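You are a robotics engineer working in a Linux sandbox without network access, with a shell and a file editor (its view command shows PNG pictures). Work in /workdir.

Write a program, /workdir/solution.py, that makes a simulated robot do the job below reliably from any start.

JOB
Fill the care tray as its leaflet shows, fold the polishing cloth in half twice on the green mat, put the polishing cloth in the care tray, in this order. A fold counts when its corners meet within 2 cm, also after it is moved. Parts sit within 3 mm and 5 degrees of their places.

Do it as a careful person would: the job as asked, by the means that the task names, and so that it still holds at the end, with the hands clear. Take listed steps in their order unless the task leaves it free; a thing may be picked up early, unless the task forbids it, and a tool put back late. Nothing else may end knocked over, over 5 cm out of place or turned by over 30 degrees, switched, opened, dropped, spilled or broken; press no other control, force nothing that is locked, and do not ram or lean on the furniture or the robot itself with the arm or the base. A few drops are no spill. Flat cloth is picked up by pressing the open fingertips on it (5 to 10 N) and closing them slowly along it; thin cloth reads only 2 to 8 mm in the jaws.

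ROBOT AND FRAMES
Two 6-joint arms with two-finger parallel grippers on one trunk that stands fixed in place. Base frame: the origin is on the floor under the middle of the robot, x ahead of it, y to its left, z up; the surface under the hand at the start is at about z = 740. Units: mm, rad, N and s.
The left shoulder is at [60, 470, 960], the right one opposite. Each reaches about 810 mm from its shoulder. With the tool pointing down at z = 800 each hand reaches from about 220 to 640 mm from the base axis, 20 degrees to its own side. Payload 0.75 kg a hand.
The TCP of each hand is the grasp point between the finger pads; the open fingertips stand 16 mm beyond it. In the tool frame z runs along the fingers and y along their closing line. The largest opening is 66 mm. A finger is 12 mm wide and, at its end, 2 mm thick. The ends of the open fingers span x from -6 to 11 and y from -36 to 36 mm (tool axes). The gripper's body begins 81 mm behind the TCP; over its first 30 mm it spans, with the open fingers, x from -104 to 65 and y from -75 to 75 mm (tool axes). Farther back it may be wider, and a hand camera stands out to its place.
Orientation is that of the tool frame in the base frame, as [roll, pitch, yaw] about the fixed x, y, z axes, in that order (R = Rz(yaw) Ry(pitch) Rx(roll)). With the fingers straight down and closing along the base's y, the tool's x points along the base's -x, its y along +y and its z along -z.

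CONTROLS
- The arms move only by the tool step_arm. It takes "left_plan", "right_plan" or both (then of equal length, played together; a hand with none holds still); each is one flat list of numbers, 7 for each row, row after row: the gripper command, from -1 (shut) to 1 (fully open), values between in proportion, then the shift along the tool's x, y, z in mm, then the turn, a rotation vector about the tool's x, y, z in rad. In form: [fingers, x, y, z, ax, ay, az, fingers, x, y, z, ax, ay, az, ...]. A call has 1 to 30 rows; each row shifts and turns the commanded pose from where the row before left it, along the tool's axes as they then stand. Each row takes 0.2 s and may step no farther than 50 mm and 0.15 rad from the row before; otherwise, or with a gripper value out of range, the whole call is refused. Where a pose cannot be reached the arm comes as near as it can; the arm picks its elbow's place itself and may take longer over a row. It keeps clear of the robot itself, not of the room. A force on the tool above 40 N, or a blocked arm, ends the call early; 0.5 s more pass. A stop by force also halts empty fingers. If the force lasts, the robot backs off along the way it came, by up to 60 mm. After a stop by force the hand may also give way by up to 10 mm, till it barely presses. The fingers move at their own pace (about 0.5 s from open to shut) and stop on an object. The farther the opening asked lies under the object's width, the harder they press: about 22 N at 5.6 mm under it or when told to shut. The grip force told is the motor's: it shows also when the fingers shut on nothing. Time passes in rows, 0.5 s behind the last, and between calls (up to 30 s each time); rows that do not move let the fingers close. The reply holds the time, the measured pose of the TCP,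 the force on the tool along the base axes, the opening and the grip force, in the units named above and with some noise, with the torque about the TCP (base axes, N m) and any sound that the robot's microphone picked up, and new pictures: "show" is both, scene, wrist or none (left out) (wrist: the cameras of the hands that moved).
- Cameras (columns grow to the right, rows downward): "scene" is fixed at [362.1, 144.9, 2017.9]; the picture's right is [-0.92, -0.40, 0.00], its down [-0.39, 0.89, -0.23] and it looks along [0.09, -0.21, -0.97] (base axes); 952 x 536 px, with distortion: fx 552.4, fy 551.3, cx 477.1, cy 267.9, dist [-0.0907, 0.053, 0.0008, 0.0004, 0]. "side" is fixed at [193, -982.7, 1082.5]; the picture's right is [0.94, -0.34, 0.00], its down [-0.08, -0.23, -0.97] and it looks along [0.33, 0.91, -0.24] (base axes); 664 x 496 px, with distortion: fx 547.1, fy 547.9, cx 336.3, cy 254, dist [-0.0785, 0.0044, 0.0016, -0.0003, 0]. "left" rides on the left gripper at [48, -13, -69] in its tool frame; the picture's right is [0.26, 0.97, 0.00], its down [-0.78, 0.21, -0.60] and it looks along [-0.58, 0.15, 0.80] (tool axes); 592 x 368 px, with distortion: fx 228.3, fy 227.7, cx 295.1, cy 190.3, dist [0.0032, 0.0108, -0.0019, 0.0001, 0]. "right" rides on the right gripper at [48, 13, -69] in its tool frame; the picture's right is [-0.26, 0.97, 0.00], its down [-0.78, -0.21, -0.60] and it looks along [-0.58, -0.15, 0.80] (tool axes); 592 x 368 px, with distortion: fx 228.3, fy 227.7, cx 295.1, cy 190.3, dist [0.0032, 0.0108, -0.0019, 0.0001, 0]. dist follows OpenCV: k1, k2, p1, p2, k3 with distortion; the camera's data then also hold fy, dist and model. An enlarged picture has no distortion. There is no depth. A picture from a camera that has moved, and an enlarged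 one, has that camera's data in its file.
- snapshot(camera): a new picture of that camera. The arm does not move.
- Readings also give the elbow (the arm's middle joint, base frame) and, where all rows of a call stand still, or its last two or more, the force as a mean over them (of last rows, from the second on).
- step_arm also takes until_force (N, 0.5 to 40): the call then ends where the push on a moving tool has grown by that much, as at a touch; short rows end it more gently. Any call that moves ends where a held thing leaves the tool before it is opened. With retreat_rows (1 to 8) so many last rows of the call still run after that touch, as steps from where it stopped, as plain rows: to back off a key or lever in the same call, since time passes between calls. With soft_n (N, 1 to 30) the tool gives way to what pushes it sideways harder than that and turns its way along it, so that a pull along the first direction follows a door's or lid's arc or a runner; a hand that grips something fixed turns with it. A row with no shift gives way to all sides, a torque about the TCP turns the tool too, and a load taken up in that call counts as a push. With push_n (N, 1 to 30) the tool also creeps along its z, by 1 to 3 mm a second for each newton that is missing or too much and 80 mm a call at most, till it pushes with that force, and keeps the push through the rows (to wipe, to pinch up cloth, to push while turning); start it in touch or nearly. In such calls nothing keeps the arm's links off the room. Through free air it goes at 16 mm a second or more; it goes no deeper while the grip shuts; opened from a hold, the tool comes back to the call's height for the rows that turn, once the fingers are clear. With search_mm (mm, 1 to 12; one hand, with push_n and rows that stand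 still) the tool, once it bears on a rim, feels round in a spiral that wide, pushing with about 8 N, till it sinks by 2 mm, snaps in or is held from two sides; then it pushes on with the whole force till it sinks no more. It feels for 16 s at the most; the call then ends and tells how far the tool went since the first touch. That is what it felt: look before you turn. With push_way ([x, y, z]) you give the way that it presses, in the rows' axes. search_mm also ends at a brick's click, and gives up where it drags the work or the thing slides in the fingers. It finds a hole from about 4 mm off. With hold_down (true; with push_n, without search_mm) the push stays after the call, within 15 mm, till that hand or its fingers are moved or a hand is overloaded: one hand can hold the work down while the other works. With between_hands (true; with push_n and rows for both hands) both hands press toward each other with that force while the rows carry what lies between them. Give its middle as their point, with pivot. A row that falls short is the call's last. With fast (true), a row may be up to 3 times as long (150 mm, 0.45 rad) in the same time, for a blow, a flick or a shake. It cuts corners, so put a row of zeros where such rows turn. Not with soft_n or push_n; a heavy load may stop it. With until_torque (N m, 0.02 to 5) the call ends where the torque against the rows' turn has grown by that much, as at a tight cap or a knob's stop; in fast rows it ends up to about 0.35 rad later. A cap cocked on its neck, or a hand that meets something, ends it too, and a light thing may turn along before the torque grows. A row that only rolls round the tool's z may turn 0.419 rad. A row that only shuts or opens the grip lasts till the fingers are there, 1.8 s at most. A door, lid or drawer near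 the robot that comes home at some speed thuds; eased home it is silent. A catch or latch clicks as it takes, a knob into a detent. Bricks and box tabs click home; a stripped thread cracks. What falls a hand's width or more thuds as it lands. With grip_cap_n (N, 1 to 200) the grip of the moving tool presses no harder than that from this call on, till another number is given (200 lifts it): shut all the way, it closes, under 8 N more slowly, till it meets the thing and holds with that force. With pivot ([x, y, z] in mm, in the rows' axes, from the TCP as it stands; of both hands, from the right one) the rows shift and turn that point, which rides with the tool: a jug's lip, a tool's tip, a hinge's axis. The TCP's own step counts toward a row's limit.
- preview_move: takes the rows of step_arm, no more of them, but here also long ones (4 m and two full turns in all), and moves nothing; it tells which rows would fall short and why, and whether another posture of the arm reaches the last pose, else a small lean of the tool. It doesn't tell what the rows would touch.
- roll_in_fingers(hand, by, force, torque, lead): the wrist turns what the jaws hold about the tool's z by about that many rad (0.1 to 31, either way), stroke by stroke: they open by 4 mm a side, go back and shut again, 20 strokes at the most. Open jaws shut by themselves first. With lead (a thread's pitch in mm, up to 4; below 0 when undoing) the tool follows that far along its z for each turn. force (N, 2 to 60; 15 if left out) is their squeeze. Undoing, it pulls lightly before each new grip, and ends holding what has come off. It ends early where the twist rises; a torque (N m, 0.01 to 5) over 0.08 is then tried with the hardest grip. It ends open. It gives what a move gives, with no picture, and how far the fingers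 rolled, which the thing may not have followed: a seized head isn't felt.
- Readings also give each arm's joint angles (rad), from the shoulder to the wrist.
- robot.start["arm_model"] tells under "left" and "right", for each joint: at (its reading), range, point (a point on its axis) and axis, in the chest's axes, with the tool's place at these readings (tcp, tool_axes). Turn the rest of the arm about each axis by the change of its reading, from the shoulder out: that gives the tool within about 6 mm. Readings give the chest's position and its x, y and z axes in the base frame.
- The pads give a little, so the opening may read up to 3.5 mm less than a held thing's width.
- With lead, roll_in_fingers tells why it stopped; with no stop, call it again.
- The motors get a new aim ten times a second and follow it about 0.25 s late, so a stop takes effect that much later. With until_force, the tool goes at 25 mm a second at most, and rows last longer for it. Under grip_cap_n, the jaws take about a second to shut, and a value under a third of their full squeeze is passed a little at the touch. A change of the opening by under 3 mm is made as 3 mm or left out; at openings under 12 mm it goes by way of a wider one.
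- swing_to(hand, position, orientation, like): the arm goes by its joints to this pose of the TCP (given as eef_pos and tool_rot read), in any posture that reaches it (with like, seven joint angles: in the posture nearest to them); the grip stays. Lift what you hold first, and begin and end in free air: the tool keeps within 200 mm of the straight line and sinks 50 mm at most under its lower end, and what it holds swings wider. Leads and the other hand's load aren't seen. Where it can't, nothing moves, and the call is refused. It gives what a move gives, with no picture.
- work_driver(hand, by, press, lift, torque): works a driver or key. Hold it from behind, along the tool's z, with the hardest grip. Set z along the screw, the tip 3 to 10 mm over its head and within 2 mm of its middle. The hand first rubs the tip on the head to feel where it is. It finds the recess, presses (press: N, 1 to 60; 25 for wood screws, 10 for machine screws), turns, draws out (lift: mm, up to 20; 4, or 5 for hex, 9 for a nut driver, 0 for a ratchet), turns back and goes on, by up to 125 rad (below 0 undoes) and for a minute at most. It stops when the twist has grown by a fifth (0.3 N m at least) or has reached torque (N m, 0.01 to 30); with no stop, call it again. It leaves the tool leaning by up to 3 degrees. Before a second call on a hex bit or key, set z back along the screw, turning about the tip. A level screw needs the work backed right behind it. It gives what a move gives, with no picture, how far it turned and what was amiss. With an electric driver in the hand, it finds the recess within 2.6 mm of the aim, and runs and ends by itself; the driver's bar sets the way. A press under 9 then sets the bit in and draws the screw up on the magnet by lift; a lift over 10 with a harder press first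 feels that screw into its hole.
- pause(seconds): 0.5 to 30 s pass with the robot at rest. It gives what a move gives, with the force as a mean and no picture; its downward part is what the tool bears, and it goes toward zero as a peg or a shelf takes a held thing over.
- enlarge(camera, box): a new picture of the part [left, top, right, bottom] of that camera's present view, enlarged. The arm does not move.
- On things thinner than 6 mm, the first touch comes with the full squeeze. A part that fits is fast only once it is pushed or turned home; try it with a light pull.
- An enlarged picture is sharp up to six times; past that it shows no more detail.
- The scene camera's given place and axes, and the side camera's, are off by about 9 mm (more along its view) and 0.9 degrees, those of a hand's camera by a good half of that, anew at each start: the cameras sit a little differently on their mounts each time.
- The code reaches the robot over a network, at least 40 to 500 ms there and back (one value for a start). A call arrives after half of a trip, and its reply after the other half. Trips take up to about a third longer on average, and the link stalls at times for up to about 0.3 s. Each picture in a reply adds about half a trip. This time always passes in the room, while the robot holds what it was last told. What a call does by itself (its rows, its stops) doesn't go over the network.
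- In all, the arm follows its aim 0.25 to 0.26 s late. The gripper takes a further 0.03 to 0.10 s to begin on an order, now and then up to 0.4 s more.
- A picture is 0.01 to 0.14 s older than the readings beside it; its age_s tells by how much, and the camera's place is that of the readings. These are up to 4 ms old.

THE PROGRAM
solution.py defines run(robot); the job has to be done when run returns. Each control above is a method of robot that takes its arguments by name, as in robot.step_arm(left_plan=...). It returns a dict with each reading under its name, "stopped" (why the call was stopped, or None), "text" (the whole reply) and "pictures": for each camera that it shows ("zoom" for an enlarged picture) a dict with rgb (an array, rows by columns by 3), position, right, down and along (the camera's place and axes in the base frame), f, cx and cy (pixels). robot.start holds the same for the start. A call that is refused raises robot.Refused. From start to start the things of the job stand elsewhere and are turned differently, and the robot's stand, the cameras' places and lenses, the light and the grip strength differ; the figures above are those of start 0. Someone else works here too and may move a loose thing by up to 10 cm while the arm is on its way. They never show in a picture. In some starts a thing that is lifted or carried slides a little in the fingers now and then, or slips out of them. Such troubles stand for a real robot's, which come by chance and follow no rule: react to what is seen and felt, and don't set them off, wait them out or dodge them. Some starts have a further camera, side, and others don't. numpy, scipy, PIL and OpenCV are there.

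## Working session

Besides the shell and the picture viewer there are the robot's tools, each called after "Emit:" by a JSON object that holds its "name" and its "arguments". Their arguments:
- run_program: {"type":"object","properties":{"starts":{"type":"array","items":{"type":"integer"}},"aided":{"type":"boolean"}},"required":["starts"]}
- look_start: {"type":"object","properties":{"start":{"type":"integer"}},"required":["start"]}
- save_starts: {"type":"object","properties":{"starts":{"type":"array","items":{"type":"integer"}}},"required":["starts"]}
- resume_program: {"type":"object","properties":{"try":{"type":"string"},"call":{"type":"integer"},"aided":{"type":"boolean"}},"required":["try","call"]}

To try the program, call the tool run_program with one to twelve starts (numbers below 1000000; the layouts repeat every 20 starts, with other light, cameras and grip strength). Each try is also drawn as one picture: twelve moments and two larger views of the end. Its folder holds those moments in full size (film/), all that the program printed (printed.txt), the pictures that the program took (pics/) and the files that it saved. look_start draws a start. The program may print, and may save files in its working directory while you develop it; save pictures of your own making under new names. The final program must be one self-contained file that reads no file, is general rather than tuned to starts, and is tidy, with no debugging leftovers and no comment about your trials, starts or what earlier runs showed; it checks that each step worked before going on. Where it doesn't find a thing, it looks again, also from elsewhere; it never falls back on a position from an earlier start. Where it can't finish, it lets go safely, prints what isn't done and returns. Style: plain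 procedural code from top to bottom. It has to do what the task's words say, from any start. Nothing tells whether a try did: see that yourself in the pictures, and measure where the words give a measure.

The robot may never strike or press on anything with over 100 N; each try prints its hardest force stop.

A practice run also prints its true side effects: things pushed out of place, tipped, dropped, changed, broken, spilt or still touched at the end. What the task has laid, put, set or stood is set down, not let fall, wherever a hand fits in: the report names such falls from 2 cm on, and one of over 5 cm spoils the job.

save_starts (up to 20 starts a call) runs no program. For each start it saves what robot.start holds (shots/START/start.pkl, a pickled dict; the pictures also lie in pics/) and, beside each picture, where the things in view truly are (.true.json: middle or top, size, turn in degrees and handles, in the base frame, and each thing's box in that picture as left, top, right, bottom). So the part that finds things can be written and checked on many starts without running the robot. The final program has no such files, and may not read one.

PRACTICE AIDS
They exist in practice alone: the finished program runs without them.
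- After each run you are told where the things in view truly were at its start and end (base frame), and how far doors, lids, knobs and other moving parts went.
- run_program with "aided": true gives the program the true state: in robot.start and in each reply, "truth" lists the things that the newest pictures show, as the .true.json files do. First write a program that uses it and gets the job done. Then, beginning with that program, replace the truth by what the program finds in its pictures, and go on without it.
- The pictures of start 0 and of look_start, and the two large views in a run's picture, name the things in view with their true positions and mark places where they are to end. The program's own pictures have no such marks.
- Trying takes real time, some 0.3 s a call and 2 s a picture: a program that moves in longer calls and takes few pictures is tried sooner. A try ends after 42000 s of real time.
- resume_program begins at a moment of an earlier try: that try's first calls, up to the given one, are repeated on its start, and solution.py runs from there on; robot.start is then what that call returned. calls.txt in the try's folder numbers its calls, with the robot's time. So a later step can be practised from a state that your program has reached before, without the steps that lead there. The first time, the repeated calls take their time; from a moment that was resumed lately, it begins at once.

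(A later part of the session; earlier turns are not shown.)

```bash
cd /workdir && cat s5_parts.py
```

```text
# ---------------------------------------------------------------- keeping clear

def solid(corners, step):
    """Points that fill a block whose 8 corners are ordered as a 2 x 2 x 2 array."""
    corners = np.reshape(corners, (2, 2, 2, 3)).astype(float)
    lengths = [np.linalg.norm(np.diff(corners, axis=k), axis=-1).max() for k in range(3)]
    blends = [np.linspace((1, 0), (0, 1), 2 + int(length / step)) for length in lengths]
    return np.einsum("ia,jb,kc,abcd->ijkd", *blends, corners, optimize=True).reshape(-1, 3)


def hand_points(gap):
    body = [[(x, y, z) for x in xs for y in ys for z in zs] for xs, ys, zs in HAND_BODY]
    return np.vstack([solid(block, 7) for block in finger_blocks(gap)] + [solid(block, 12) for block in body])


def moving_points(w, hand):
    """Points of the hand and of the part that it holds, in the tip frame."""
    arm, points = w.arms[hand], hand_points(max(w.arms[hand].gap, w.reading[hand + "_finger_gap"]))
    return np.vstack([points, corners_of(arm.holds, arm.held)]) if arm.holds else points


def room_around(w, points, apart_from=None):
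    """How near these points come to the bench, the tray or a known thing. Room below counts fourfold."""
    local = carry(np.linalg.inv(tray_pose(w)), points)
    beyond, height = (np.abs(local[:, :2]) - TRAY_HALF).max(1), local[:, 2]
    rim = np.maximum(np.abs(beyond + TRAY_WALL / 2) - TRAY_WALL / 2, height - TRAY_TOP)
    insert = np.maximum(np.maximum(beyond, local[:, 0] - INSERT_END), 4 * (height - INSERT_TOP))
    return min([rim.min(), insert.min(), 4 * height.min()] +
               [distance_to(name, pose, points).min() for name, pose in w.parts.items() if name != apart_from])


def roll_of(w, hand, pose):
    """How far the wrist is turned away from straight ahead."""
    return wrap(bearing(pose[:3, 1]) - np.pi / 2 - bearing(pose[:3, 3] - w.arms[hand].shoulder))


def way_between(w, hand, start, end):
    """Poses from start to end, with the wrist turning the way that its range allows."""
    yaws = [bearing(pose[:3, 3] - w.arms[hand].shoulder) + roll_of(w, hand, pose) for pose in (start, end)]
    first, last = (turn(-UP * yaw) @ pose[:3, :3] for yaw, pose in zip(yaws, (start, end)))
    return [frame(start[:3, 3] + share * (end[:3, 3] - start[:3, 3]),
                  turn(UP * np.interp(share, (0, 1), yaws)) @ turn(share * turn_of(last @ first.T)) @ first)
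            for share in np.linspace(0, 1, 25)]


def travel(w, hand, goal, stride=30.0):
    """Come down on a pose, by a way just high enough that the hand and its load pass over everything."""
    points, way = moving_points(w, hand), way_between(w, hand, true_pose(w, hand), shifted(goal, UP * 20))
    lows = [carry(pose, points)[:, 2].min() - bench_z(w) for pose in way]
    for level in range(22, 220, 10):
        lifted = [shifted(pose, UP * max(0, level - low)) for pose, low in zip(way, lows)]
        if all(room_around(w, carry(pose, points)) > 16 for pose in lifted):
            break
    glide(w, {hand: lifted + [goal]}, stride)


def park(w, hand):
    if np.linalg.norm(difference(park_pose(w, hand), true_pose(w, hand))[:3]) > 60:
        travel(w, hand, park_pose(w, hand), 45)


def rise(w, hand, height):
    """Go straight up till the tip is that far above the bench."""
    pose = true_pose(w, hand)
    if pose[2, 3] < bench_z(w) + height - 5:
        glide(w, {hand: [shifted(pose, UP * (bench_z(w) + height - pose[2, 3]))]}, 18)


# ---------------------------------------------------------------- choosing how to hold a part
# A hold is the part's pose in the tip frame.

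def like_places(name, pose, price=0.0):
    """This pose with the part turned about its height in every way that leaves it as it was."""
    return [(price, pose @ frame(0, turn(UP * angle))) for angle in ANY_TURN[::12 if "box" in PARTS[name] else 1]]


def standing_places(name, spot):
    """Ways to stand a part on this spot. A stick is best turned so that it faces both arms."""
    weight = 8 if "box" in PARTS[name] else 0
    return [(weight * abs(wrap(yaw - np.pi / 4, np.pi / 2)), frame(spot, turn(UP * yaw))) for yaw in ANY_TURN]


def lying_places(w, hand, name, spot):
    """Ways to lay a part on this spot, best with its top toward that arm, which can then stand it up."""
    toward_arm = bearing(w.arms[hand].shoulder - spot)
    angles = [(abs(wrap(bearing(pose[:3, 2]) - toward_arm)), pose) for pose in lying(name, spot)]
    return [(4 * angle + 40 * (angle > 0.7), pose @ frame(0, turn(UP * roll)))
            for angle, pose in angles for roll in (0, np.pi)]


def width_in(name, held):
    shape = PARTS[name]
    if "box" in shape:
        return 2 * np.abs(held[1, :2]) @ shape["box"]
    return shape["width"]


def gripped(name, held):
    """The hold once the jaws have centred the part and set it square between them."""
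    angle = bearing(held[1, :2])
    angle -= wrap(angle, np.pi / 2) if "box" in PARTS[name] else 0
    pivot = carry(held, UP * -(held[:3, 3] @ held[:3, 2]))
    squaring = turn(np.cross(held[:3, :3] @ heading(angle), [0, 1, 0]))
    return frame(pivot * [1, 0, 1], squaring) @ frame(-pivot) @ held


def ways_to_hold(name, upright):
    """Holds with their prices. A lying part is held aslant, so that the hand can stand it up."""
    sides, heights, leans = [(0, 0)], PARTS[name]["grips"], (12, 0, 20, 28, 36, 44, -12, -24)
    if "box" in PARTS[name]:
        sides = [(side + off, 25 * abs(off)) for side in (0, np.pi / 2) for off in (0, -0.3, 0.3)]
    if not upright:
        heights, leans = (*heights, 19), (56, 48, 64, 76, 90, 104, 120, 132, -48, -56, -70, -90, -110, -130)
    for side, price in sides:
        for rank, height in enumerate(heights):
            for lean in leans:
                axes = hand_axes(side, np.radians(lean))
                grip = frame(UP * height + (6 if upright else 2.5) * axes[:, 2], axes)
                yield price + 2 * rank + abs(abs(lean) - leans[0]) / 8 + 2 * (lean < 0), np.linalg.inv(grip)


def best_place(w, hand, name, held, places, opening):
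    """Of these priced poses of a held part, the one that suits the hand best, and its whole price."""
    options, best, points = [], (np.inf, None), hand_points(min(OPEN, width_in(name, held) + opening))
    for price, place in places:
        pose = place @ np.linalg.inv(held)
        if abs(pose[2, 1]) < 0.15 and pose[2, 2] < -0.2:
            passed = pose, shifted(pose, UP * 90), outlook_for(name, place, pose)
            spare = min(reach_to_spare(w, hand, near) for near in passed)
            if spare > 8:
                options.append((price + roll_of(w, hand, pose) ** 2 + max(0, 45 - spare) ** 2 / 200, place, pose))
    for price, place, pose in sorted(options, key=lambda option: option[0]):
        room = room_around(w, carry(pose, points), name) if price < best[0] else 0
        if room > 1.5:
            best = min(best, (price + max(0, 10 - room) ** 2 / 4, place), key=lambda pair: pair[0])
    return best


def choose_hold(w, hand, name, goals):
    """The price of bringing a part to one of these poses, the best hold, and the part's pose as turned for it."""
    best = (np.inf, None, None)
    for price, held in sorted(ways_to_hold(name, w.parts[name][2, 2] > 0.9), key=lambda way: way[0]):
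        if price < best[0]:
            taking, place = best_place(w, hand, name, held, like_places(name, w.parts[name]), 16)
            if price + taking < best[0]:
                putting = best_place(w, hand, name, gripped(name, held), goals, 9)[0]
                best = min(best, (price + taking + putting, held, place), key=lambda plan: plan[0])
    return best


# ---------------------------------------------------------------- finding the parts

def spots_around(w, middle, half, step):
    return [ground_under(w, point) for point in ground_grid(middle, half, step, 0).reshape(-1, 3)]


def look_at_spots(w, camera, spots, margin):
    around = [(x, y, z) for x in (-margin, margin) for y in (-margin, margin) for z in (0, 90)]
    return look(w, camera, np.vstack([np.add(spots, shift) for shift in around]))


def guesses_at(w, name, spots, stances):
    in_hole = [hole_pose(w, name)] if name in PARTS and name in w.parts else []
    return in_hole + [pose for spot in spots for stance in stances for pose in stance(name, spot)]


def hunt(w, name):
    """Look for a thing all over the bench, standing or fallen: from above, then through the hands' cameras."""
    stances, best = (standing,) if name == "stand" else (standing, lying), (0.0, None)
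    last = w.parts[name][:3, 3] if name in w.parts else carry(mat_pose(w), (0, 300, 0))
    areas = [last] + sorted((carry(mat_pose(w), (x, y, 0)) for x in (-90, 190) for y in (-420, -140, 140, 420)),
                            key=lambda area: np.linalg.norm(area - last))
    for area in areas:
        spots = spots_around(w, area, (100, 100), 100)
        view = look_at_spots(w, "scene", spots, 70)
        if name in w.parts:
            favour_changes(w, view)
        found = search(w, view, name, guesses_at(w, name, spots, stances), 60)
        best = max(best, found, key=lambda found: found[0])
        note('   hunt', name, area, round(found[0], 2), None if found[1] is None else found[1][:3, 2:].T.ravel())
        if best[0] > 0.62:
            return best[1]
    for area in areas[:5] if best[1] is None else [best[1][:3, 3]] + areas[:4]:
        hand = "left" if area[1] > 0 else "right"
        way = (area - w.arms[hand].shoulder) * [1, 1, 0]
        outlook = w.arms[hand].shoulder + unit(way) * np.clip(np.linalg.norm(way) - 90, 260, 530)
        travel(w, hand, frame([*outlook[:2], bench_z(w) + 190], hand_axes(bearing(way))), 45)
        view = look(w, hand)
        score, pose = search(w, view, name, guesses_at(w, name, spots_around(w, area, (120, 120), 60), stances), 35)
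        note('   hunt', hand, name, area, round(score, 2), None if pose is None else pose[:3, 2:].T.ravel())
        park(w, hand)
        if score > 0.62:
            return pose
    if best[0] < 0.3:
        raise Stuck(f"the {name} was not found")
    return best[1]


def find_parts(w):
    """Make sure of every part that is not in the tray or in a hand, where it was or else anew."""
    zone = spots_around(w, carry(mat_pose(w), (40, 330, 0)), (220, 165), 110)
    names = [name for name in reversed(PARTS) if name not in w.seated + [arm.holds for arm in w.arms.values()]]
    if "stand" not in w.parts:
        view, names = look_at_spots(w, "scene", zone, 50), ["stand"] + names
    elif names:
        view = look_at_spots(w, "scene", [w.parts[name][:3, 3] for name in names], 60)
    lost = []
    for name in names:
        if name in w.parts:
            score, pose = search(w, view, name, [w.parts[name]], 5)
        else:
            score, pose = search(w, view, name, guesses_at(w, name, [] if "pen" in name else zone, (standing,)), 70)
        note('   seen', name, round(score, 2), '' if name not in w.parts or pose is None else (pose - w.parts[name])[:3, 3])
        if score > (0.36 if name in w.parts or "pen" in name else 0.5):
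            w.parts[name] = pose
        else:
            lost.append(name)
    for name in lost:
        w.parts[name] = hunt(w, name)


def relay_spot(w, name):
    """A free, even place that both hands reach well. A pen may topple on the cloth, so it needs the bare mat."""
    grid, radius = carry(mat_pose(w), ground_grid((0, 0), MAT_HALF, 2, MAT_TOP)), PARTS[name]["width"] / 2
    cloth = is_cloth(w, look(w, "scene", grid[::20, ::20].reshape(-1, 3)), grid)
    cloth = ndimage.binary_fill_holes(ndimage.binary_opening(cloth, iterations=2))
    bare, covered = (2 * ndimage.distance_transform_edt(np.pad(mask, 1))[1:-1, 1:-1] for mask in (~cloth, cloth))
    prices = np.max([np.linalg.norm(grid - arm.shoulder, axis=2) for arm in w.arms.values()], axis=0)
    prices += np.abs(grid[..., 1]) / 4 + 1.2 * np.maximum(0, w.state[0] - MAT_HALF[0] + 70 - grid[..., 0])
    prices += np.where(cloth, 250 * ("pen" in name) + 8 * np.maximum(0, radius + 18 - covered),
                       12 * np.maximum(0, radius + 12 - bare))
    best = (np.inf, None)
    for index in np.argsort(prices, axis=None):
        index = np.unravel_index(index, prices.shape)
        if prices[index] > best[0]:
            break
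        price = prices[index] + 3 * max(0, 70 - room_around(w, grid[index][None] + UP * 30, name))
        best = min(best, (price, grid[index] + UP * (CLOTH_TOP - MAT_TOP) * cloth[index]), key=lambda pair: pair[0])
    return best[1]


def see_tray(w):
    """See where the tray is now, with both hands out of the way."""
    for hand in HANDS:
        park(w, hand)
    before = tray_pose(w)  # DEV
    if not track_tray(w) and not track_tray(w):
        raise Stuck("the care tray was not found")
    note('   tray', difference(tray_pose(w), before)[[0, 1, 5]] * [1, 1, 57])


# ---------------------------------------------------------------- taking and setting down

def look_at_part(w, hand, name, pose, margin=14.0):
    return look(w, hand, np.vstack([corners_of(name, pose) + margin * heading(k * np.pi / 2) for k in range(4)]))


def best_fit(w, view, name, guesses, spread, reach, trust=0.0):
    """The fit from the first guess, unless it is poor and another is better: by `trust`, more if it is far off."""
    def merit(fit):
        change = middle_of(name, fit[0]) - middle_of(name, guesses[0]), 60 * (fit[0] - guesses[0])[:3, 2]
        return fit[1] - trust * (1 + np.linalg.norm(change, axis=1).sum() / 13)

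    first = fit_part(w, view, name, guesses[0], spread, reach)
    if first[1] > 0.72:
        return first
    other = max((fit_part(w, view, name, guess, spread, reach) for guess in guesses[1:]), key=merit)
    return other if merit(other) > first[1] else first


def outlook_for(name, pose, grip):
    """The pose above a grip from which the hand's camera has the part in view."""
    return shifted(grip, (corners_of(name, pose)[:, 2].max() + 18 - grip[2, 3]) * (UP - grip[:3, 2] * [1, 1, 0]))


def take(w, hand, name, held):
    """Look at a part from close by, come down on it and grip it."""
    arm, pose = w.arms[hand], w.parts[name]
    grip = pose @ np.linalg.inv(held)
    arm.gap = min(OPEN, width_in(name, held) + 16)
    outlook = outlook_for(name, pose, grip)
    while room_around(w, carry(outlook, moving_points(w, hand))) < 10:
        outlook = shifted(outlook, UP * 10)
    travel(w, hand, outlook, 40)
    view = look_at_part(w, hand, name, pose)
    guesses = [pose] + [shifted(pose, 7 * heading(angle)) for angle in ANY_TURN[::4]]
    pose, edges = best_fit(w, view, name, guesses, np.diag([4, 4, 1.2, 0.02, 0.02, 0.3]), 6)
    if edges < 0.55:
        guesses.insert(0, shifted(guesses[0], UP * 3))
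        pose, edges = best_fit(w, view, name, guesses, np.diag([4, 4, 2.2, 0.04, 0.04, 0.3]), 6)
    note(name, hand, 'moved', difference(pose, w.parts[name])[:3], round(edges, 2), 'lean', np.degrees(np.arccos(-grip[2, 2])).round(), 'yaw', np.degrees(bearing(grip[:3, 1]) - np.pi / 2).round(), 'spare', round(reach_to_spare(w, hand, grip)), 'room', round(room_around(w, carry(grip, moving_points(w, hand)), name), 1))
    if edges < (0.35 if times_missed(w, name, w.parts[name]) else 0.5):
        w.misses.append((name, middle_of(name, w.parts[name])))
        raise Setback(f"the {name} is not where it was")
    w.parts[name], grip = pose, pose @ np.linalg.inv(held)
    travel(w, hand, shifted(grip, UP * 14), 20)
    for attempt in range(3):
        glide(w, {hand: [grip]}, 6)
        miss = carry(np.linalg.inv(grip), true_pose(w, hand)[:3, 3])
        note('   miss', miss)
        if np.abs(miss).max() < 3.5 or attempt == 2:
            break
        glide(w, {hand: [shifted(grip, UP * 30), shifted(grip, UP * 14)]}, 8)
    opening, width = arm.gap, width_in(name, gripped(name, held))
    set_gap(w, {hand: np.r_[np.linspace(opening, width - 2, 5), 0, 0]})
    gap = w.reading[hand + "_finger_gap"]
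    note('   shut', _state(w, [hand]))
    if not width - 5 < gap < width + 3:
        set_gap(w, {hand: [opening] * 2})
        w.misses.append((name, middle_of(name, pose)))
        raise Setback(f"the {hand} hand did not get the {name}")
    arm.holds, arm.load, arm.held = name, gap, gripped(name, np.linalg.inv(true_pose(w, hand)) @ w.parts.pop(name))


def check_hold(w, hand, view=None):
    """See how the part sits in the fingers: it may have slid, rolled or swung about the pads."""
    arm = w.arms[hand]
    view = view or look_at_part(w, hand, arm.holds, true_pose(w, hand) @ arm.held, 20)
    check_grip(w, hand)
    tip = view.pose @ np.linalg.inv(arm.lens)
    pads, guess = carry(tip, (0, 0, -8)), tip @ arm.held
    rolled = 1.5 if PARTS[arm.holds]["width"] > 30 else 0.5
    spread = np.c_[np.kron(np.eye(2), tip[:3, :3]) * [rolled, 0.5, 0.5, 0.015, 0.035, 0.02], np.r_[2 * UP, 0, 0, 0]]
    spread[:3] += np.cross(spread[3:].T, guess[:3, 3] - pads).T
    guesses = [frame(pads - UP * slide, turn(tip[:3, 1] * swing)) @ frame(-pads) @ guess
               for swing in (0, 0.13, -0.13, 0.26, -0.26) for slide in (0, 6, 12, -6)]
    pose, edges = best_fit(w, view, arm.holds, guesses, spread, 2 + 2 * rolled, 0.13)
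    note('   hold', (np.linalg.inv(tip) @ pose - arm.held)[:3, 3], 'tilt', np.degrees(np.cross(guess[:3, 2], pose[:3, 2]) @ tip[:3, :3]), round(edges, 2))
    if edges > 0.4:
        arm.held = np.linalg.inv(tip) @ pose


def let_go(w, hand, opening):
    arm, gap = w.arms[hand], w.reading[hand + "_finger_gap"]
    w.parts[arm.holds], arm.holds = true_pose(w, hand) @ arm.held, None
    set_gap(w, {hand: np.minimum(OPEN, gap + np.array([-3, 0, 3, opening, opening]))})


def foot_of(w, hand):
    return true_pose(w, hand) @ w.arms[hand].held


def set_down(w, hand, places):
    """Set the held part down in one of these poses, and let go only once the ground holds it up."""
    arm, name = w.arms[hand], w.arms[hand].holds
    place = best_place(w, hand, name, arm.held, places, 9)[1]
    if place is None:
        place = foot_of(w, hand)
        place = frame(places[0][1][:3, 3] + UP * (place[2, 3] - corners_of(name, place)[:, 2].min()), place[:3, :3])

    def over(height):
        return shifted(place, UP * height) @ np.linalg.inv(arm.held)

    travel(w, hand, over(18))
    check_hold(w, hand)
    glide(w, {hand: [over(18), over(8)]}, 6)
    for depth, highest in ((2.5, 0.5), (4, 2), (6, np.inf), (11, np.inf), (18, np.inf)):
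        glide(w, {hand: [over(-depth)]}, 2.5, until_force=6)
        note('   down', (foot_of(w, hand) - place)[:3, 3], np.degrees(np.cross(place[:3, 2], foot_of(w, hand)[:3, 2])), _state(w, [hand]))
        if 1 - depth < foot_of(w, hand)[2, 3] - place[2, 3] < highest:
            break
    let_go(w, hand, min(26, 9 + room_around(w, carry(true_pose(w, hand), moving_points(w, hand)))))
    w.parts[name] = shifted(place, (w.parts[name] - place)[:3, 3] * [1, 1, 0])
    rise(w, hand, PARTS[name]["height"] + 25)


def look_at_hole(w, name):
    """From one picture, see how the part sits in the right hand and where exactly its hole is."""
    mouth = carry(hole_pose(w, name), UP * HOLE_DEPTH)
    ends = carry(foot_of(w, "right"), UP * [[0], [PARTS[name]["height"] + 4]])
    view = look(w, "right", np.vstack([ring(mouth, 50, 8)[:, 0], ends]))
    check_hold(w, "right", view)
    for other, place in [*w.parts.items(), (name, foot_of(w, "right"))]:
        for _, corners in pieces_of(other):
            hide(view, carry(place, corners), 3)
    w.spread[TRAY, TRAY] += np.diag([2.0, 2.0, 0.008]) ** 2
    before = hole_pose(w, name)[:3, 3] - true_pose(w, 'right')[:3, 3]  # DEV
    found = calibrate(w, view, ["holes"], 7 * pixels_per_mm(view, mouth))
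    note('   holes', found, hole_pose(w, name)[:3, 3] - true_pose(w, 'right')[:3, 3] - before)
    return found


def is_seated(w, name):
    """Look whether the part under the right hand sits down in its hole, and note where it is."""
    place = hole_pose(w, name)
    guesses = [shifted(place, UP * height) for height in (0, 10, HOLE_DEPTH)]
    view = look_at_part(w, "right", name, place)
    pose, edges = best_fit(w, view, name, guesses, np.diag([0.7, 0.7, 1.0, 0.02, 0.02, 0.03]), 3)
    note('   SEAT', name, difference(pose, place)[:3], np.degrees(np.arccos(pose[2, 2])).round(1), round(edges, 2))
    if edges < 0.42 or pose[2, 3] > place[2, 3] + 5:
        w.parts[name] = pose if edges > 0.55 else w.parts[name]
        return False
    w.seated.append(name)
    w.parts[name] = place
    return True


def go_over_hole(w, name):
    above = carry(hole_pose(w, name), UP * (PARTS[name]["height"] + 35))
    travel(w, "right", frame(above, hand_axes(bearing(above - w.arms["right"].shoulder), 0.2)))


def seat(w, name):
    """Put the part in the right hand into its hole. Returns whether it went in.

    The hand tilts a little on its way down, so that all joints keep running and none sticks."""
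    hand, arm = "right", w.arms["right"]
    place = best_place(w, hand, name, arm.held, like_places(name, hole_pose(w, name)), 9)[1]
    if place is None:
        return False
    spin, errors, allowance = np.linalg.inv(hole_pose(w, name)) @ place, [], np.zeros(3)
    tilts = [0.003 * heading(bearing(place[:3, 3] - arm.shoulder) + angle) for angle in ANY_TURN[3::6]]

    def over(height, tilt=np.zeros(3)):
        twist = np.r_[allowance + UP * (HOLE_DEPTH + height), tilt * max(height, -5)]
        return nudged(hole_pose(w, name) @ spin, twist) @ np.linalg.inv(arm.held)

    def miss():
        return (foot_of(w, hand) - hole_pose(w, name))[:3, 3]

    for attempt in range(6):
        camera_side = over(0)[:3, 0]
        for height in (22, 45):
            travel(w, hand, shifted(over(height), -(22 + (33 + height) * camera_side[2]) * camera_side * [1, 1, 0]))
            if look_at_hole(w, name):
                break
        else:
            raise Setback(f"the hole for the {name} is not where it was")
        joints = joints_for(w, hand, over(0), read_joints(w, hand))
        tilt = max(tilts, key=lambda tilt: np.abs(joints_for(w, hand, over(15, tilt), joints) - joints)[:5].min())
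        glide(w, {hand: [over(max(30, height), tilt), over(12, tilt)]}, 8)
        glide(w, {hand: [over(level, tilt) for level in (0, -5, -HOLE_DEPTH - 4)]}, 3, until_force=3.5)
        note('   went', miss(), w.reading['right_force'])
        if min(abs(miss()[2]), abs(miss()[2] - HOLE_DEPTH)) > 3:
            glide(w, {hand: [shifted(true_pose(w, hand), -UP * max(7, miss()[2] + 4))]}, 3, until_force=5)
            note('   more', miss(), w.reading['right_force'])
        if miss()[2] < 4:
            check_hold(w, hand)
        if -8 < miss()[2] < 4:
            let_go(w, hand, 9)
            rise(w, hand, PARTS[name]["height"] + 25)
            if not is_seated(w, name):
                raise Setback(f"the {name} does not sit in its hole")
            return True
        errors.append((miss() - allowance) * [1, 1, 0])
        allowance = 0.25 * attempt * heading(2.4 * attempt) - np.sum(errors, axis=0) / (len(errors) + 1.5)
        glide(w, {hand: [shifted(true_pose(w, hand), UP * (HOLE_DEPTH + 22 - miss()[2]))]}, 7)
    return False


def stand_for_right(w, name, spot):
    """Stand a part on the spot. A fallen one may first have to be laid there the other way round."""
    for laying in (False, True):
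        goals = {hand: lying_places(w, hand, name, spot) if laying else standing_places(name, spot) for hand in HANDS}
        plans = {hand: choose_hold(w, hand, name, goals[hand]) for hand in HANDS}
        hand = min(HANDS, key=lambda hand: plans[hand][0])
        if plans[hand][1] is not None:
            _, held, w.parts[name] = plans[hand]
            take(w, hand, name, held)
            set_down(w, hand, goals[hand])
            if laying:
                raise Setback(f"the {name} had to be turned round")
            return
    w.misses.append((name, middle_of(name, w.parts[name])))
    raise Setback(f"the {name} seems to be out of reach")


def bring_to_tray(w, name):
    """Take a part with the right hand and seat it. One out of its reach is first stood on the mat for it."""
    see_tray(w)
    find_parts(w)
    spot, goals = relay_spot(w, name), like_places(name, hole_pose(w, name))
    stands = name in w.parts and w.parts[name][2, 2] > 0.9
    if stands and np.linalg.norm((w.parts[name] - hole_pose(w, name))[:2, 3]) < 16:
        go_over_hole(w, name)
        if is_seated(w, name):
            return
    if w.arms["left"].holds:
        set_down(w, "left", standing_places(name, spot))
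    elif not w.arms["right"].holds and (w.parts[name][2, 2] < 0.9 or choose_hold(w, "right", name, goals)[0] > 5):
        stand_for_right(w, name, spot)
    park(w, "left")
    if not w.arms["right"].holds:
        _, held, place = choose_hold(w, "right", name, goals)
        if held is None:
            raise Setback(f"the right hand has no hold on the {name}")
        w.parts[name] = place
        take(w, "right", name, held)
    if not seat(w, name):
        set_down(w, "right", standing_places(name, spot))
        raise Setback(f"the {name} did not go into its hole")


def check_tray(w):
    """Make sure that all parts still sit in their holes, in doubt from close by. Put in again what does not."""
    before = w.state.copy()
    see_tray(w)
    if np.linalg.norm((w.state - before)[TRAY] * [1, 1, 130]) < 5:
        w.state = before
        w.parts.update({name: hole_pose(w, name) for name in w.seated})
    view = look_at_spots(w, "scene", [hole_pose(w, name)[:3, 3] for name in PARTS], 30)
    shown = {name: fit_part(w, view, name, hole_pose(w, name), on_the_level(1, 0.02), 2)[1] for name in w.seated}
    note('   TRAY', np.array(list(shown.values())))
    for name in PARTS:
        if shown.get(name, 1) < 0.55:
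            w.seated.remove(name)
            go_over_hole(w, name)
            is_seated(w, name)
        if name not in w.seated:
            bring_to_tray(w, name)
            raise Setback(f"the {name} had come out of its hole")
```

```bash
cd /workdir && grep -n "checkpoint step3" runs/132_start701/notes.txt; sed -n '/checkpoint step3/,$p' runs/132_start701/notes.txt | cut -c1-170 | head -40; ls runs/132_start701 runs/132_start701/pics | head -70 | tr '\n' ' '
```

```text
46:checkpoint step3 after call 110
checkpoint step3 after call 110
   tray [ 0.33 -0.34 -0.05]
   seen white stick 0.89 [ 0.11  0.02 -0.  ]
   seen beech stick 0.81 [0.06 0.1  0.  ]
   seen white pen 0.82 [ 0.09 -0.09  0.  ]
   seen beech pen 0.53 [-0.03  0.22  0.  ]
   seen oil bottle 0.84 [ 0.06 -0.07 -0.01]
oil bottle left moved [-2.07 -0.1  -0.42] 0.84 lean 28.0 yaw -24.0 spare 60 room 16.9
   miss [0.88 1.55 0.17]
   shut l: p[632.2 172.4 773.5] F[-0.2  0.4  4.3] gap 29.6 31.8
   hold [-0.39  0.25  0.98] tilt [ 0.14  2.13 -0.07] 0.89
   down [-0.34  1.46 -1.02] [ 0.32 -0.03  0.  ] l: p[370.4   1.6 777.5] F[-1.4  1.7  3.2] gap 29.6 31.7
oil bottle right moved [-1.56  3.5   1.  ] 0.75 lean 12.0 yaw 60.0 spare 83 room 103.0
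   miss [-0.62 -0.02  0.47]
   shut r: p[369.4   7.5 776.7] F[0.4 0.5 3. ] gap 29.2 32.9
   hold [-2.63 -0.57 -2.21] tilt [ 1.05 -3.77 -0.22] 0.55
   holes True [-0.54  0.49  0.14]
   went [ 8.41  1.68 31.13] [0.9, 0.0, 0.5]
   more [ 9.59  1.83 30.89] [0.8, -0.4, 1.4]
   hold [ 2.11 -0.59 -0.07] tilt [ 0.44  1.26 -0.04] 0.22
   holes True [0.07 0.06 0.07]
   went [ 3.28  0.26 32.13] [-0.7, 0.2, 1.0]
   more [ 7.48  2.17 30.9 ] [1.1, 0.5, 1.3]
   hold [ 1.38 -0.7   0.54] tilt [ 0.74  0.61 -0.09] 0.22
   holes True [-0.26 -0.13  0.02]
   went [ 4.63  0.27 31.76] [0.5, 0.1, 1.1]
   more [ 8.06  1.35 30.44] [3.8, 2.0, 1.5]
   hold [ 1.22 -0.81  0.73] tilt [ 0.93  0.37 -0.13] 0.2
   holes True [-0.05 -0.03 -0.04]
   went [ 1.6   0.25 31.83] [-0.1, -0.1, -0.1]
   more [ 3.39  0.69 31.51] [-1.0, 0.2, 0.1]
   hold [ 0.46 -1.13  1.07] tilt [ 1.74 -0.48 -0.26] 0.22
   holes True [ 0.21 -0.1   0.02]
   went [-4.54 -0.96 26.3 ] [-1.7, -0.5, -1.3]
   more [-2.9  -0.84 25.81] [-0.9, -0.2, -0.4]
   hold [ 0.84 -1.   -0.28] tilt [ 1.04 -0.15 -0.15] 0.17
   holes True [0.11 0.23 0.02]
   went [-8.29 -1.24 24.3 ] [0.2, -0.3, -2.0]
   more [-8.02 -1.39 23.91] [0.4, 0.4, 1.2]
   hold [ 1.19 -0.78  0.89] tilt [ 0.27  1.18 -0.02] 0.2
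runs/132_start701: calls.txt ckpt_step1.pkl ckpt_step2.pkl ckpt_step3.pkl ckpt_step4.pkl film film.png log.pkl notes.txt pics printed.txt solution.py  runs/132_start701/pics: 000_left.json 000_left.png 000_right.json 000_right.png 000_scene.json 000_scene.png 000_side.json 000_side.png 002_scene.json 002_scene.png 003_scene.json 003_scene.png 004_zoom.json 004_zoom.png 005_scene.json 005_scene.png 007_zoom.json 007_zoom.png 010_left.json 010_left.png 012_left.json 012_left.png 015_left.json 015_left.png 017_left.json 017_left.png 020_left.json 020_left.png 022_left.json 022_left.png 025_left.json 025_left.png 027_left.json 027_left.png 030_left.json 030_left.png 032_left.json 032_left.png 036_zoom.json 036_zoom.png 039_right.json 039_right.png 041_right.json 041_right.png 044_right.json 044_right.png 046_right.json 046_right.png 049_right.json 049_right.png 051_right.json 051_right.png 054_right.json 054_right.png 056_right.json 
```

```bash
cd /workdir && ls runs/132_start701/pics | grep png | tail -16 | tr '\n' ' '; cat montage.py; f=$(ls runs/132_start701/pics/*_zoom.png | tail -10 | tr '\n' ' '); python3 montage.py v/a.png 4 0.5 $f
```

```text
128_zoom.png 131_zoom.png 134_zoom.png 137_zoom.png 138_zoom.png 139_zoom.png 141_zoom.png 147_zoom.png 155_zoom.png 161_zoom.png 167_zoom.png 174_zoom.png 180_zoom.png 187_zoom.png 193_zoom.png 200_zoom.png import cv2, numpy as np, sys
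def montage(files, cols, out, scale=1.0, labels=None):
    ims=[cv2.imread(f) if isinstance(f,str) else f for f in files]
    ims=[cv2.resize(i,None,fx=scale,fy=scale,interpolation=cv2.INTER_AREA if scale<1 else cv2.INTER_CUBIC) for i in ims]
    h=max(i.shape[0] for i in ims); w=max(i.shape[1] for i in ims)
    rows=(len(ims)+cols-1)//cols
    M=np.zeros((rows*h,cols*w,3),np.uint8)
    for k,i in enumerate(ims):
        r,c=divmod(k,cols); M[r*h:r*h+i.shape[0],c*w:c*w+i.shape[1]]=i
        lab=labels[k] if labels else (files[k].split('/')[-1] if isinstance(files[k],str) else str(k))
        cv2.putText(M,str(lab),(c*w+4,r*h+16),0,0.5,(0,0,255),1)
    cv2.imwrite(out,M)
if __name__=='__main__':
    montage(sys.argv[4:],int(sys.argv[2]),sys.argv[1],float(sys.argv[3]))
```

View /workdir/v/a.png

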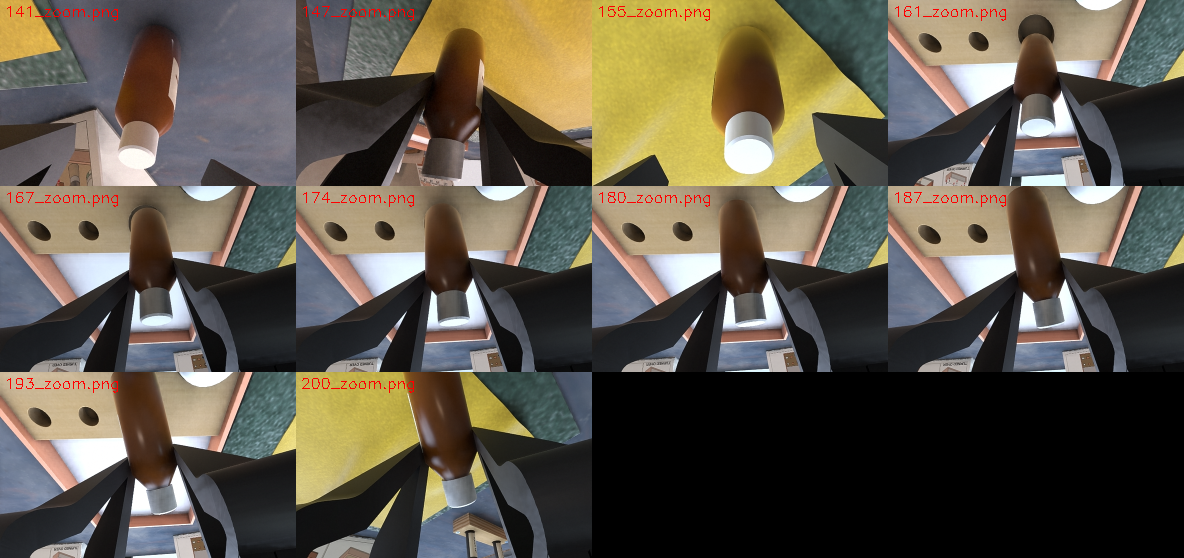

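```bash
cd /workdir && cat replay.py; cat d93.py; sed -n '/^def fit_part/,/^def search/p' s4_parts_eye.py
```

```text
import pickle, cv2, numpy as np, importlib.util, glob
from montage import montage
np.set_printoptions(precision=2, suppress=True, linewidth=170)
class End(BaseException): pass
def rundir(r): return r if isinstance(r,str) else glob.glob(f'/workdir/runs/{r:03d}_*')[0]
def unpack(r):
    r=dict(r); r['pictures']={c:dict(p,rgb=cv2.imdecode(p['png'],1)[:,:,::-1].copy()) for c,p in r['pictures'].items()}; return r
class Replay:
    replaying=True
    class Refused(Exception): pass
    def __init__(s,run):
        s.log=pickle.load(open(rundir(run)+'/log.pkl','rb')); s.start=unpack(s.log[0][2]); s.i=0
    def __getattr__(s,name):
        def f(**kw):
            s.i+=1
            if s.i>=len(s.log) or s.log[s.i][0]!=name: raise End(f'diverged at {s.i}: {name}')
            return unpack(s.log[s.i][2])
        return f
def module(path='/workdir/solution.py'):
    spec=importlib.util.spec_from_file_location('sol',path); m=importlib.util.module_from_spec(spec); spec.loader.exec_module(m); return m
def draw(im,pts,col=(0,0,255),r=1):
    for u in np.reshape(pts,(-1,2)):
        if np.isfinite(u).all() and abs(u).max()<1e4: cv2.circle(im,(int(round(u[0]*16)),int(round(u[1]*16))),int(r*16),col,-1,cv2.LINE_AA,4)
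    return im
def bgr(view): return view.rgb[:,:,::-1].copy()
from dbf import *
ims=[]
for s in problems(lambda s:s['kind']=='check_hold'):
    e=err(s,s['res'][0]); g=err(s,s['guesses'][0])
    if abs(e[2])>3.5 or abs(g[2])>4.5:
        print(s['run'],s['k'],s['name'],s['hand'],int(s['near']),'guess',g.round(1),'fit',e.round(1),round(s['res'][1],2))
        if abs(e[2])>3.5 and 'stick' in s['name']:
            w,v=setup(s); ims.append(cv2.resize(draw(w,v,s['name'],s['res'][0]),(640,400)))
if ims: montage(ims[:9],3,'v/a.png')
def fit_part(w, view, name, guess, spread, reach):
    """Fit a part's edges in a picture. `spread` holds, as columns, the twists by which it may be off.

    Bright or rounded things look a little larger or smaller than they are, so their swell is fitted too.
    Returns the pose and the share of its visible edges that were found where that pose has them."""
    pose, amounts = guess, np.zeros(spread.shape[1] + 1)

    def placed(outline):
        return carry_outline(pose, outline - 0.25 * amounts[-1] * outline[:, 2:] * [[1], [0], [0]])

    for width in reaches(reach * pixels_per_mm(view, guess[:3, 3])):
        outline = visible_outline(w, view, name, pose)
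        if len(outline) < 10:
            return pose, 0.0
        pixels, normals, found, visible = find_edges(view, view.tint, placed(outline), width, 0.07)
        outline, pixels, normals = (rows[found & visible] for rows in (outline, pixels, normals))
        for scale in (width, width / 2, width / 3):
            points, _, inward = np.moveaxis(placed(outline), 1, 0)
            slopes, misses = edge_slopes(view, points, normals), ((pixels - project(view, points)) * normals).sum(1)
            slopes = np.c_[twist_slopes(slopes, points, pose[:3, 3]) @ spread, -0.25 * (slopes * inward).sum(1)]
            amounts = amounts + robust_step(slopes, misses, max(scale, 1), np.eye(len(amounts)), amounts)[0]
            pose = nudged(guess, spread @ amounts[:-1])
    return pose, (np.abs(misses) < 0.6 + 0.4 * pixels_per_mm(view, points)).sum() / max(25, visible.sum())


def on_the_level(shift, swing=0.4):
    """The spread of a thing that may have shifted and turned on a level top."""
    return np.diag([shift, shift, 0.3, 0.002, 0.002, swing])


def learn_cast(w, view):
    """Take the mat's margin as that camera's measure of colour."""
    margin = carry(mat_pose(w), oblong(UP * MAT_TOP, np.subtract(MAT_HALF, 8), 60)[:, 0])
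    tints = sample(np.where(view.hidden[..., None], np.float32(np.nan), view.tint), project(view, margin))
    w.casts[view.name] = np.nanmedian(tints, axis=0)


def likeness(w, view, colour):
    """How much each pixel looks like that colour, from 0 to 1."""
    if colour not in view.likeness:
        middle, width = COLOURS[colour]
        away = (((view.tint - w.casts[view.name] - middle) / width) ** 2).sum(-1)
        view.likeness[colour] = (np.exp(-away ** 2 / 40) * ~view.hidden).astype(np.float32)
    return view.likeness[colour]


def point_under(view, pixels, height):
    """The points at that height which an enlarged picture shows at these pixels."""
    rays = (pixels - view.centre) / view.focal @ view.pose[:3, :2].T + view.pose[:3, 2]
    return view.pose[:3, 3] + rays * (height - view.pose[2, 3]) / rays[..., 2:]


def favour_changes(w, view):
    """In this enlarged picture, let colours count most where it differs from the first look at the bench."""
    place_view(w, w.first_look)
    pixels = np.moveaxis(np.indices(view.hidden.shape)[::-1], 0, -1)
    earlier = project(w.first_look, point_under(view, pixels, bench_z(w)))
    low, high = (sample(extreme(w.first_look.log, np.ones((3, 3))), earlier) for extreme in (cv2.erode, cv2.dilate))
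    now = view.log - np.nanmedian(view.log - (low + high) / 2, axis=(0, 1))
    change = np.nan_to_num(np.linalg.norm(now - np.clip(now, low, high), axis=2))
    size = int(5 * pixels_per_mm(view, mat_pose(w)[:3, 3])) | 1
    change = ndimage.grey_opening(ndimage.grey_closing(np.clip((change - 0.12) / 0.15, 0, 1), size), size)
    for colour in COLOURS:
        view.likeness[colour] = (likeness(w, view, colour) * (0.35 + 0.4 * change) + 0.25 * change).astype(np.float32)
    view.change = change  # DEV


def paint(view, name, pose):
    """Weights for each of the thing's colours, high on it and negative just around it, and their top left pixel."""
    pieces, level = pieces_of(name), carry(np.linalg.inv(pose), view.pose[:3, 3])[2]
    pieces.sort(key=lambda piece: -abs(piece[1][:, 2].mean() - level))
    hulls = [project(view, carry(pose, corners)) for _, corners in pieces]
    margin = int(4 * pixels_per_mm(view, pose[:3, 3])) + 1
    corner = np.vstack(hulls).min(0).astype(int) - margin
    labels = np.zeros((np.vstack(hulls).max(0).astype(int) + margin + 1 - corner)[::-1], np.uint8)
    colours = sorted({colour for colour, _ in pieces})
    for (colour, _), hull in zip(pieces, hulls):
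        cv2.fillConvexPoly(labels, cv2.convexHull((hull - corner).round().astype(np.int32)), 1 + colours.index(colour))
    outside, weights, total = ndimage.distance_transform_edt(labels == 0) > margin / 4, {}, 1e-9
    for index, colour in enumerate(colours, 1):
        inside = labels == index
        if colour in COLOURS and inside.any():
            around, size = outside & (ndimage.distance_transform_edt(~inside) < margin), np.sqrt(inside.sum())
            weights[colour] = inside / size - around * size / max(around.sum(), 2.5 * size * margin)
            total += size
    return {colour: (weight / total).astype(np.float32) for colour, weight in weights.items()}, corner


def match_colours(w, view, name, pose, reach):
    """Slide the thing's colours over the picture, up to `reach` mm from this pose: the best score and pose."""
    weights, corner = paint(view, name, pose)
    reach, scores = int(reach * pixels_per_mm(view, pose[:3, 3])), 0
    for colour, weight in weights.items():
        window = cv2.warpAffine(likeness(w, view, colour), np.c_[np.eye(2), reach - corner],
                                tuple(int(size + 2 * reach) for size in weight.shape[::-1]))
        scores = scores + cv2.matchTemplate(window, weight, cv2.TM_CCORR)
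    shift = np.array(np.unravel_index(scores.argmax(), scores.shape)[::-1]) - reach
    middle = carry(pose, UP * 0.6 * shape_of(name)["height"])
    return scores.max(), shifted(pose, point_under(view, project(view, middle) + shift, middle[2]) - middle)


def ground_under(w, point):
    """The point of the bench, mat, tray or pen stand that lies under this one."""
    on_mat, in_tray = (carry(np.linalg.inv(pose), point)[:2] for pose in (mat_pose(w), tray_pose(w)))
    height = CLOTH_TOP if (np.abs(on_mat) < MAT_HALF).all() else 0
    if (np.abs(in_tray) < TRAY_HALF).all():
        height = INSERT_TOP if in_tray[0] < INSERT_END else TRAY_FLOOR
    if "stand" in w.parts and (np.abs(carry(np.linalg.inv(w.parts["stand"]), point)[:2]) < STAND["box"]).all():
        height = STAND["height"]
    return np.array([point[0], point[1], bench_z(w) + height])


def standing(name, spot):
    return [frame(spot, turn(UP * yaw)) for yaw in ANY_TURN[:12 if "box" in shape_of(name) else 1]]


def lying(name, spot):
    shape = PARTS[name]
    rests = zip((0, np.pi / 2), shape["box"]) if "box" in shape else [(0, shape["width"] / 2)]
    from_middle = frame(UP * -shape["height"] / 2)
    return [frame(spot + UP * rise, turn(UP * yaw) @ turn([0, -np.pi / 2, 0]) @ turn(UP * roll)) @ from_middle
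            for roll, rise in rests for yaw in ANY_TURN]


def middle_of(name, pose):
    return carry(pose, UP * shape_of(name)["height"] / 2)


def in_view(view, name, pose):
    return (np.abs(project(view, middle_of(name, pose)) / view.size - 0.5) < 0.8).all()


def is_possible(w, name, pose):
    """Whether the thing could be there: neither in the tray's wall nor in another thing."""
    middle = middle_of(name, pose)
    local = carry(np.linalg.inv(tray_pose(w)), middle)
    in_wall = -TRAY_WALL - 4 < (np.abs(local[:2]) - TRAY_HALF).max() < 4 and local[2] < TRAY_TOP + 4
    in_other = any(distance_to(other, place, middle) <= 2 for other, place in w.parts.items() if other != name)
    return not in_wall and not in_other


def grounded(w, name, pose):
    """This pose, raised or lowered onto what lies under it."""
    return shifted(pose, UP * (ground_under(w, middle_of(name, pose))[2] - corners_of(name, pose)[:, 2].min()))


def likelihood(w, name, pose):
    """How much a sighting there counts: less far from the work, and less each time a hand has missed it there."""
    x, y, _ = carry(np.linalg.inv(mat_pose(w)), middle_of(name, pose))
    return is_possible(w, name, pose) * 0.62 ** (times_missed(w, name, pose) + (x > 260 or not -430 < y < 520))


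def times_missed(w, name, pose):
    return sum(missed == name and np.linalg.norm(place - middle_of(name, pose)) < 15 for missed, place in w.misses)


def varied(name, poses):
    """The first of these poses that differ from each other, with only some at any one place."""
    chosen, weights = [], [20 * ("box" in shape_of(name)), 0, 30, 1]
    for pose in poses:
        near = [other for other in chosen if np.linalg.norm(middle_of(name, other) - middle_of(name, pose)) < 30]
        if len(near) < 16 and all(np.abs((pose - other)[:3] * weights).max() > 4 for other in near):
            chosen.append(pose)
        if len(chosen) == 40:
            break
    return chosen


def search(w, view, name, guesses, reach):
```

```bash
cd /workdir && cat dbf.py; cat eq.py | head -40; ls -la *.pkl /tmp/*.pkl 2>/dev/null | head; ls runs/*/log.pkl | wc -l; du -sh runs; df -h . | tail -1; cat runs/*/notes.txt | grep -E "^   hold" | awk '{print int($NF*10)}' | sort -n | uniq -c | awk '{printf "%s:%s ", $2, $1}'; echo; cat runs/1[0-3]*/notes.txt | grep -E "^   hold" | awk '{print int($NF*10)}' | sort -n | uniq -c | awk '{printf "%s:%s ", $2, $1}'
```

```text
import dd2
from dd2 import *
from collections import defaultdict
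dd2.note=lambda *a:None
def problems(test=lambda s:True):
    for f in sorted(glob.glob('v/bf_*.pkl')):
        for s in pickle.load(open(f,'rb')):
            if test(s): yield s
def setup(s):
    w=SimpleNamespace(state=s['state'],parts=s['parts'])
    v=make_view(dict(s['pic'],rgb=cv2.imdecode(s['pic']['png'],1)[:,:,::-1]),s['hand']); v.pose=s['pose'].copy()
    v.hidden=np.unpackbits(s['hidden'])[:v.hidden.size].reshape(v.hidden.shape)>0
    return w,v
def err(s,pose):
    "error of the middle: along the camera's level viewing direction, across, up"
    e=middle_of(s['name'],pose)-s['true']; a=unit((s['true']-s['pose'][:3,3])*[1,1,0]); return np.array([e@a,e@np.cross(UP,a),e[2]])
def table(rows):
    D=defaultdict(list)
    for s,e in rows: D[(s['name'],s['kind'],s['hand'],bool(s['near']))].append(e)
    for k in sorted(D):
        e=np.array(D[k]); print(k,len(e),*[np.percentile(e[:,i],[0,10,50,90,100]).round(1) for i in range(3)])
# eq.py SRC_DIR RUN out : replay a log with these sources and dump the call arguments
import pickle,sys,glob,numpy as np,cv2,os
src=''.join(open(f).read() for f in sorted(glob.glob(sys.argv[1]+'/s[0-8]_*.py'))); G={}; exec(src,G)
L=pickle.load(open(f'runs/{sys.argv[2]}/log.pkl','rb')); A=[]
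def unpack(r):
    r=dict(r); r['pictures']={c:dict(p,rgb=cv2.imdecode(p['png'],1)[:,:,::-1]) for c,p in r['pictures'].items()}; return r
def done(why):
    pickle.dump(A,open(sys.argv[3],'wb')); print(why,len(A),len(L)); sys.stdout.flush(); os._exit(0)
class R:
    Refused=type('Refused',(Exception,),{}); start=unpack(L[0][2]); log=[0]
    def __getattr__(s,n):
        def f(**kw):
            k=len(s.log); A.append((n,kw))
            if k>=len(L) or (L[k][0],L[k][1].get('camera'))!=(n,kw.get('camera')):
                if (n,kw.get('camera'))==('snapshot','scene'): return unpack(next(r for a,b,r in L if (a,b.get('camera'))==('snapshot','scene')))
                done(f'diverged at {k} {n}')
            s.log.append(0); return unpack(L[k][2])
        return f
for n in ('note','_state','_close','_judge','_keep_corner'): G[n]=lambda *a:''
G['_hang']=lambda w:w.robot.enlarge(camera='scene')
G['run'](R()); done('end')
229
35G	runs
/dev/vda        252G   38G   45G  46% /
1:1 2:6 3:1 4:5 5:39 6:121 7:498 8:1024 9:884 10:71 
1:1 2:6 4:4 5:28 6:70 7:285 8:646 9:517 10:20 
```

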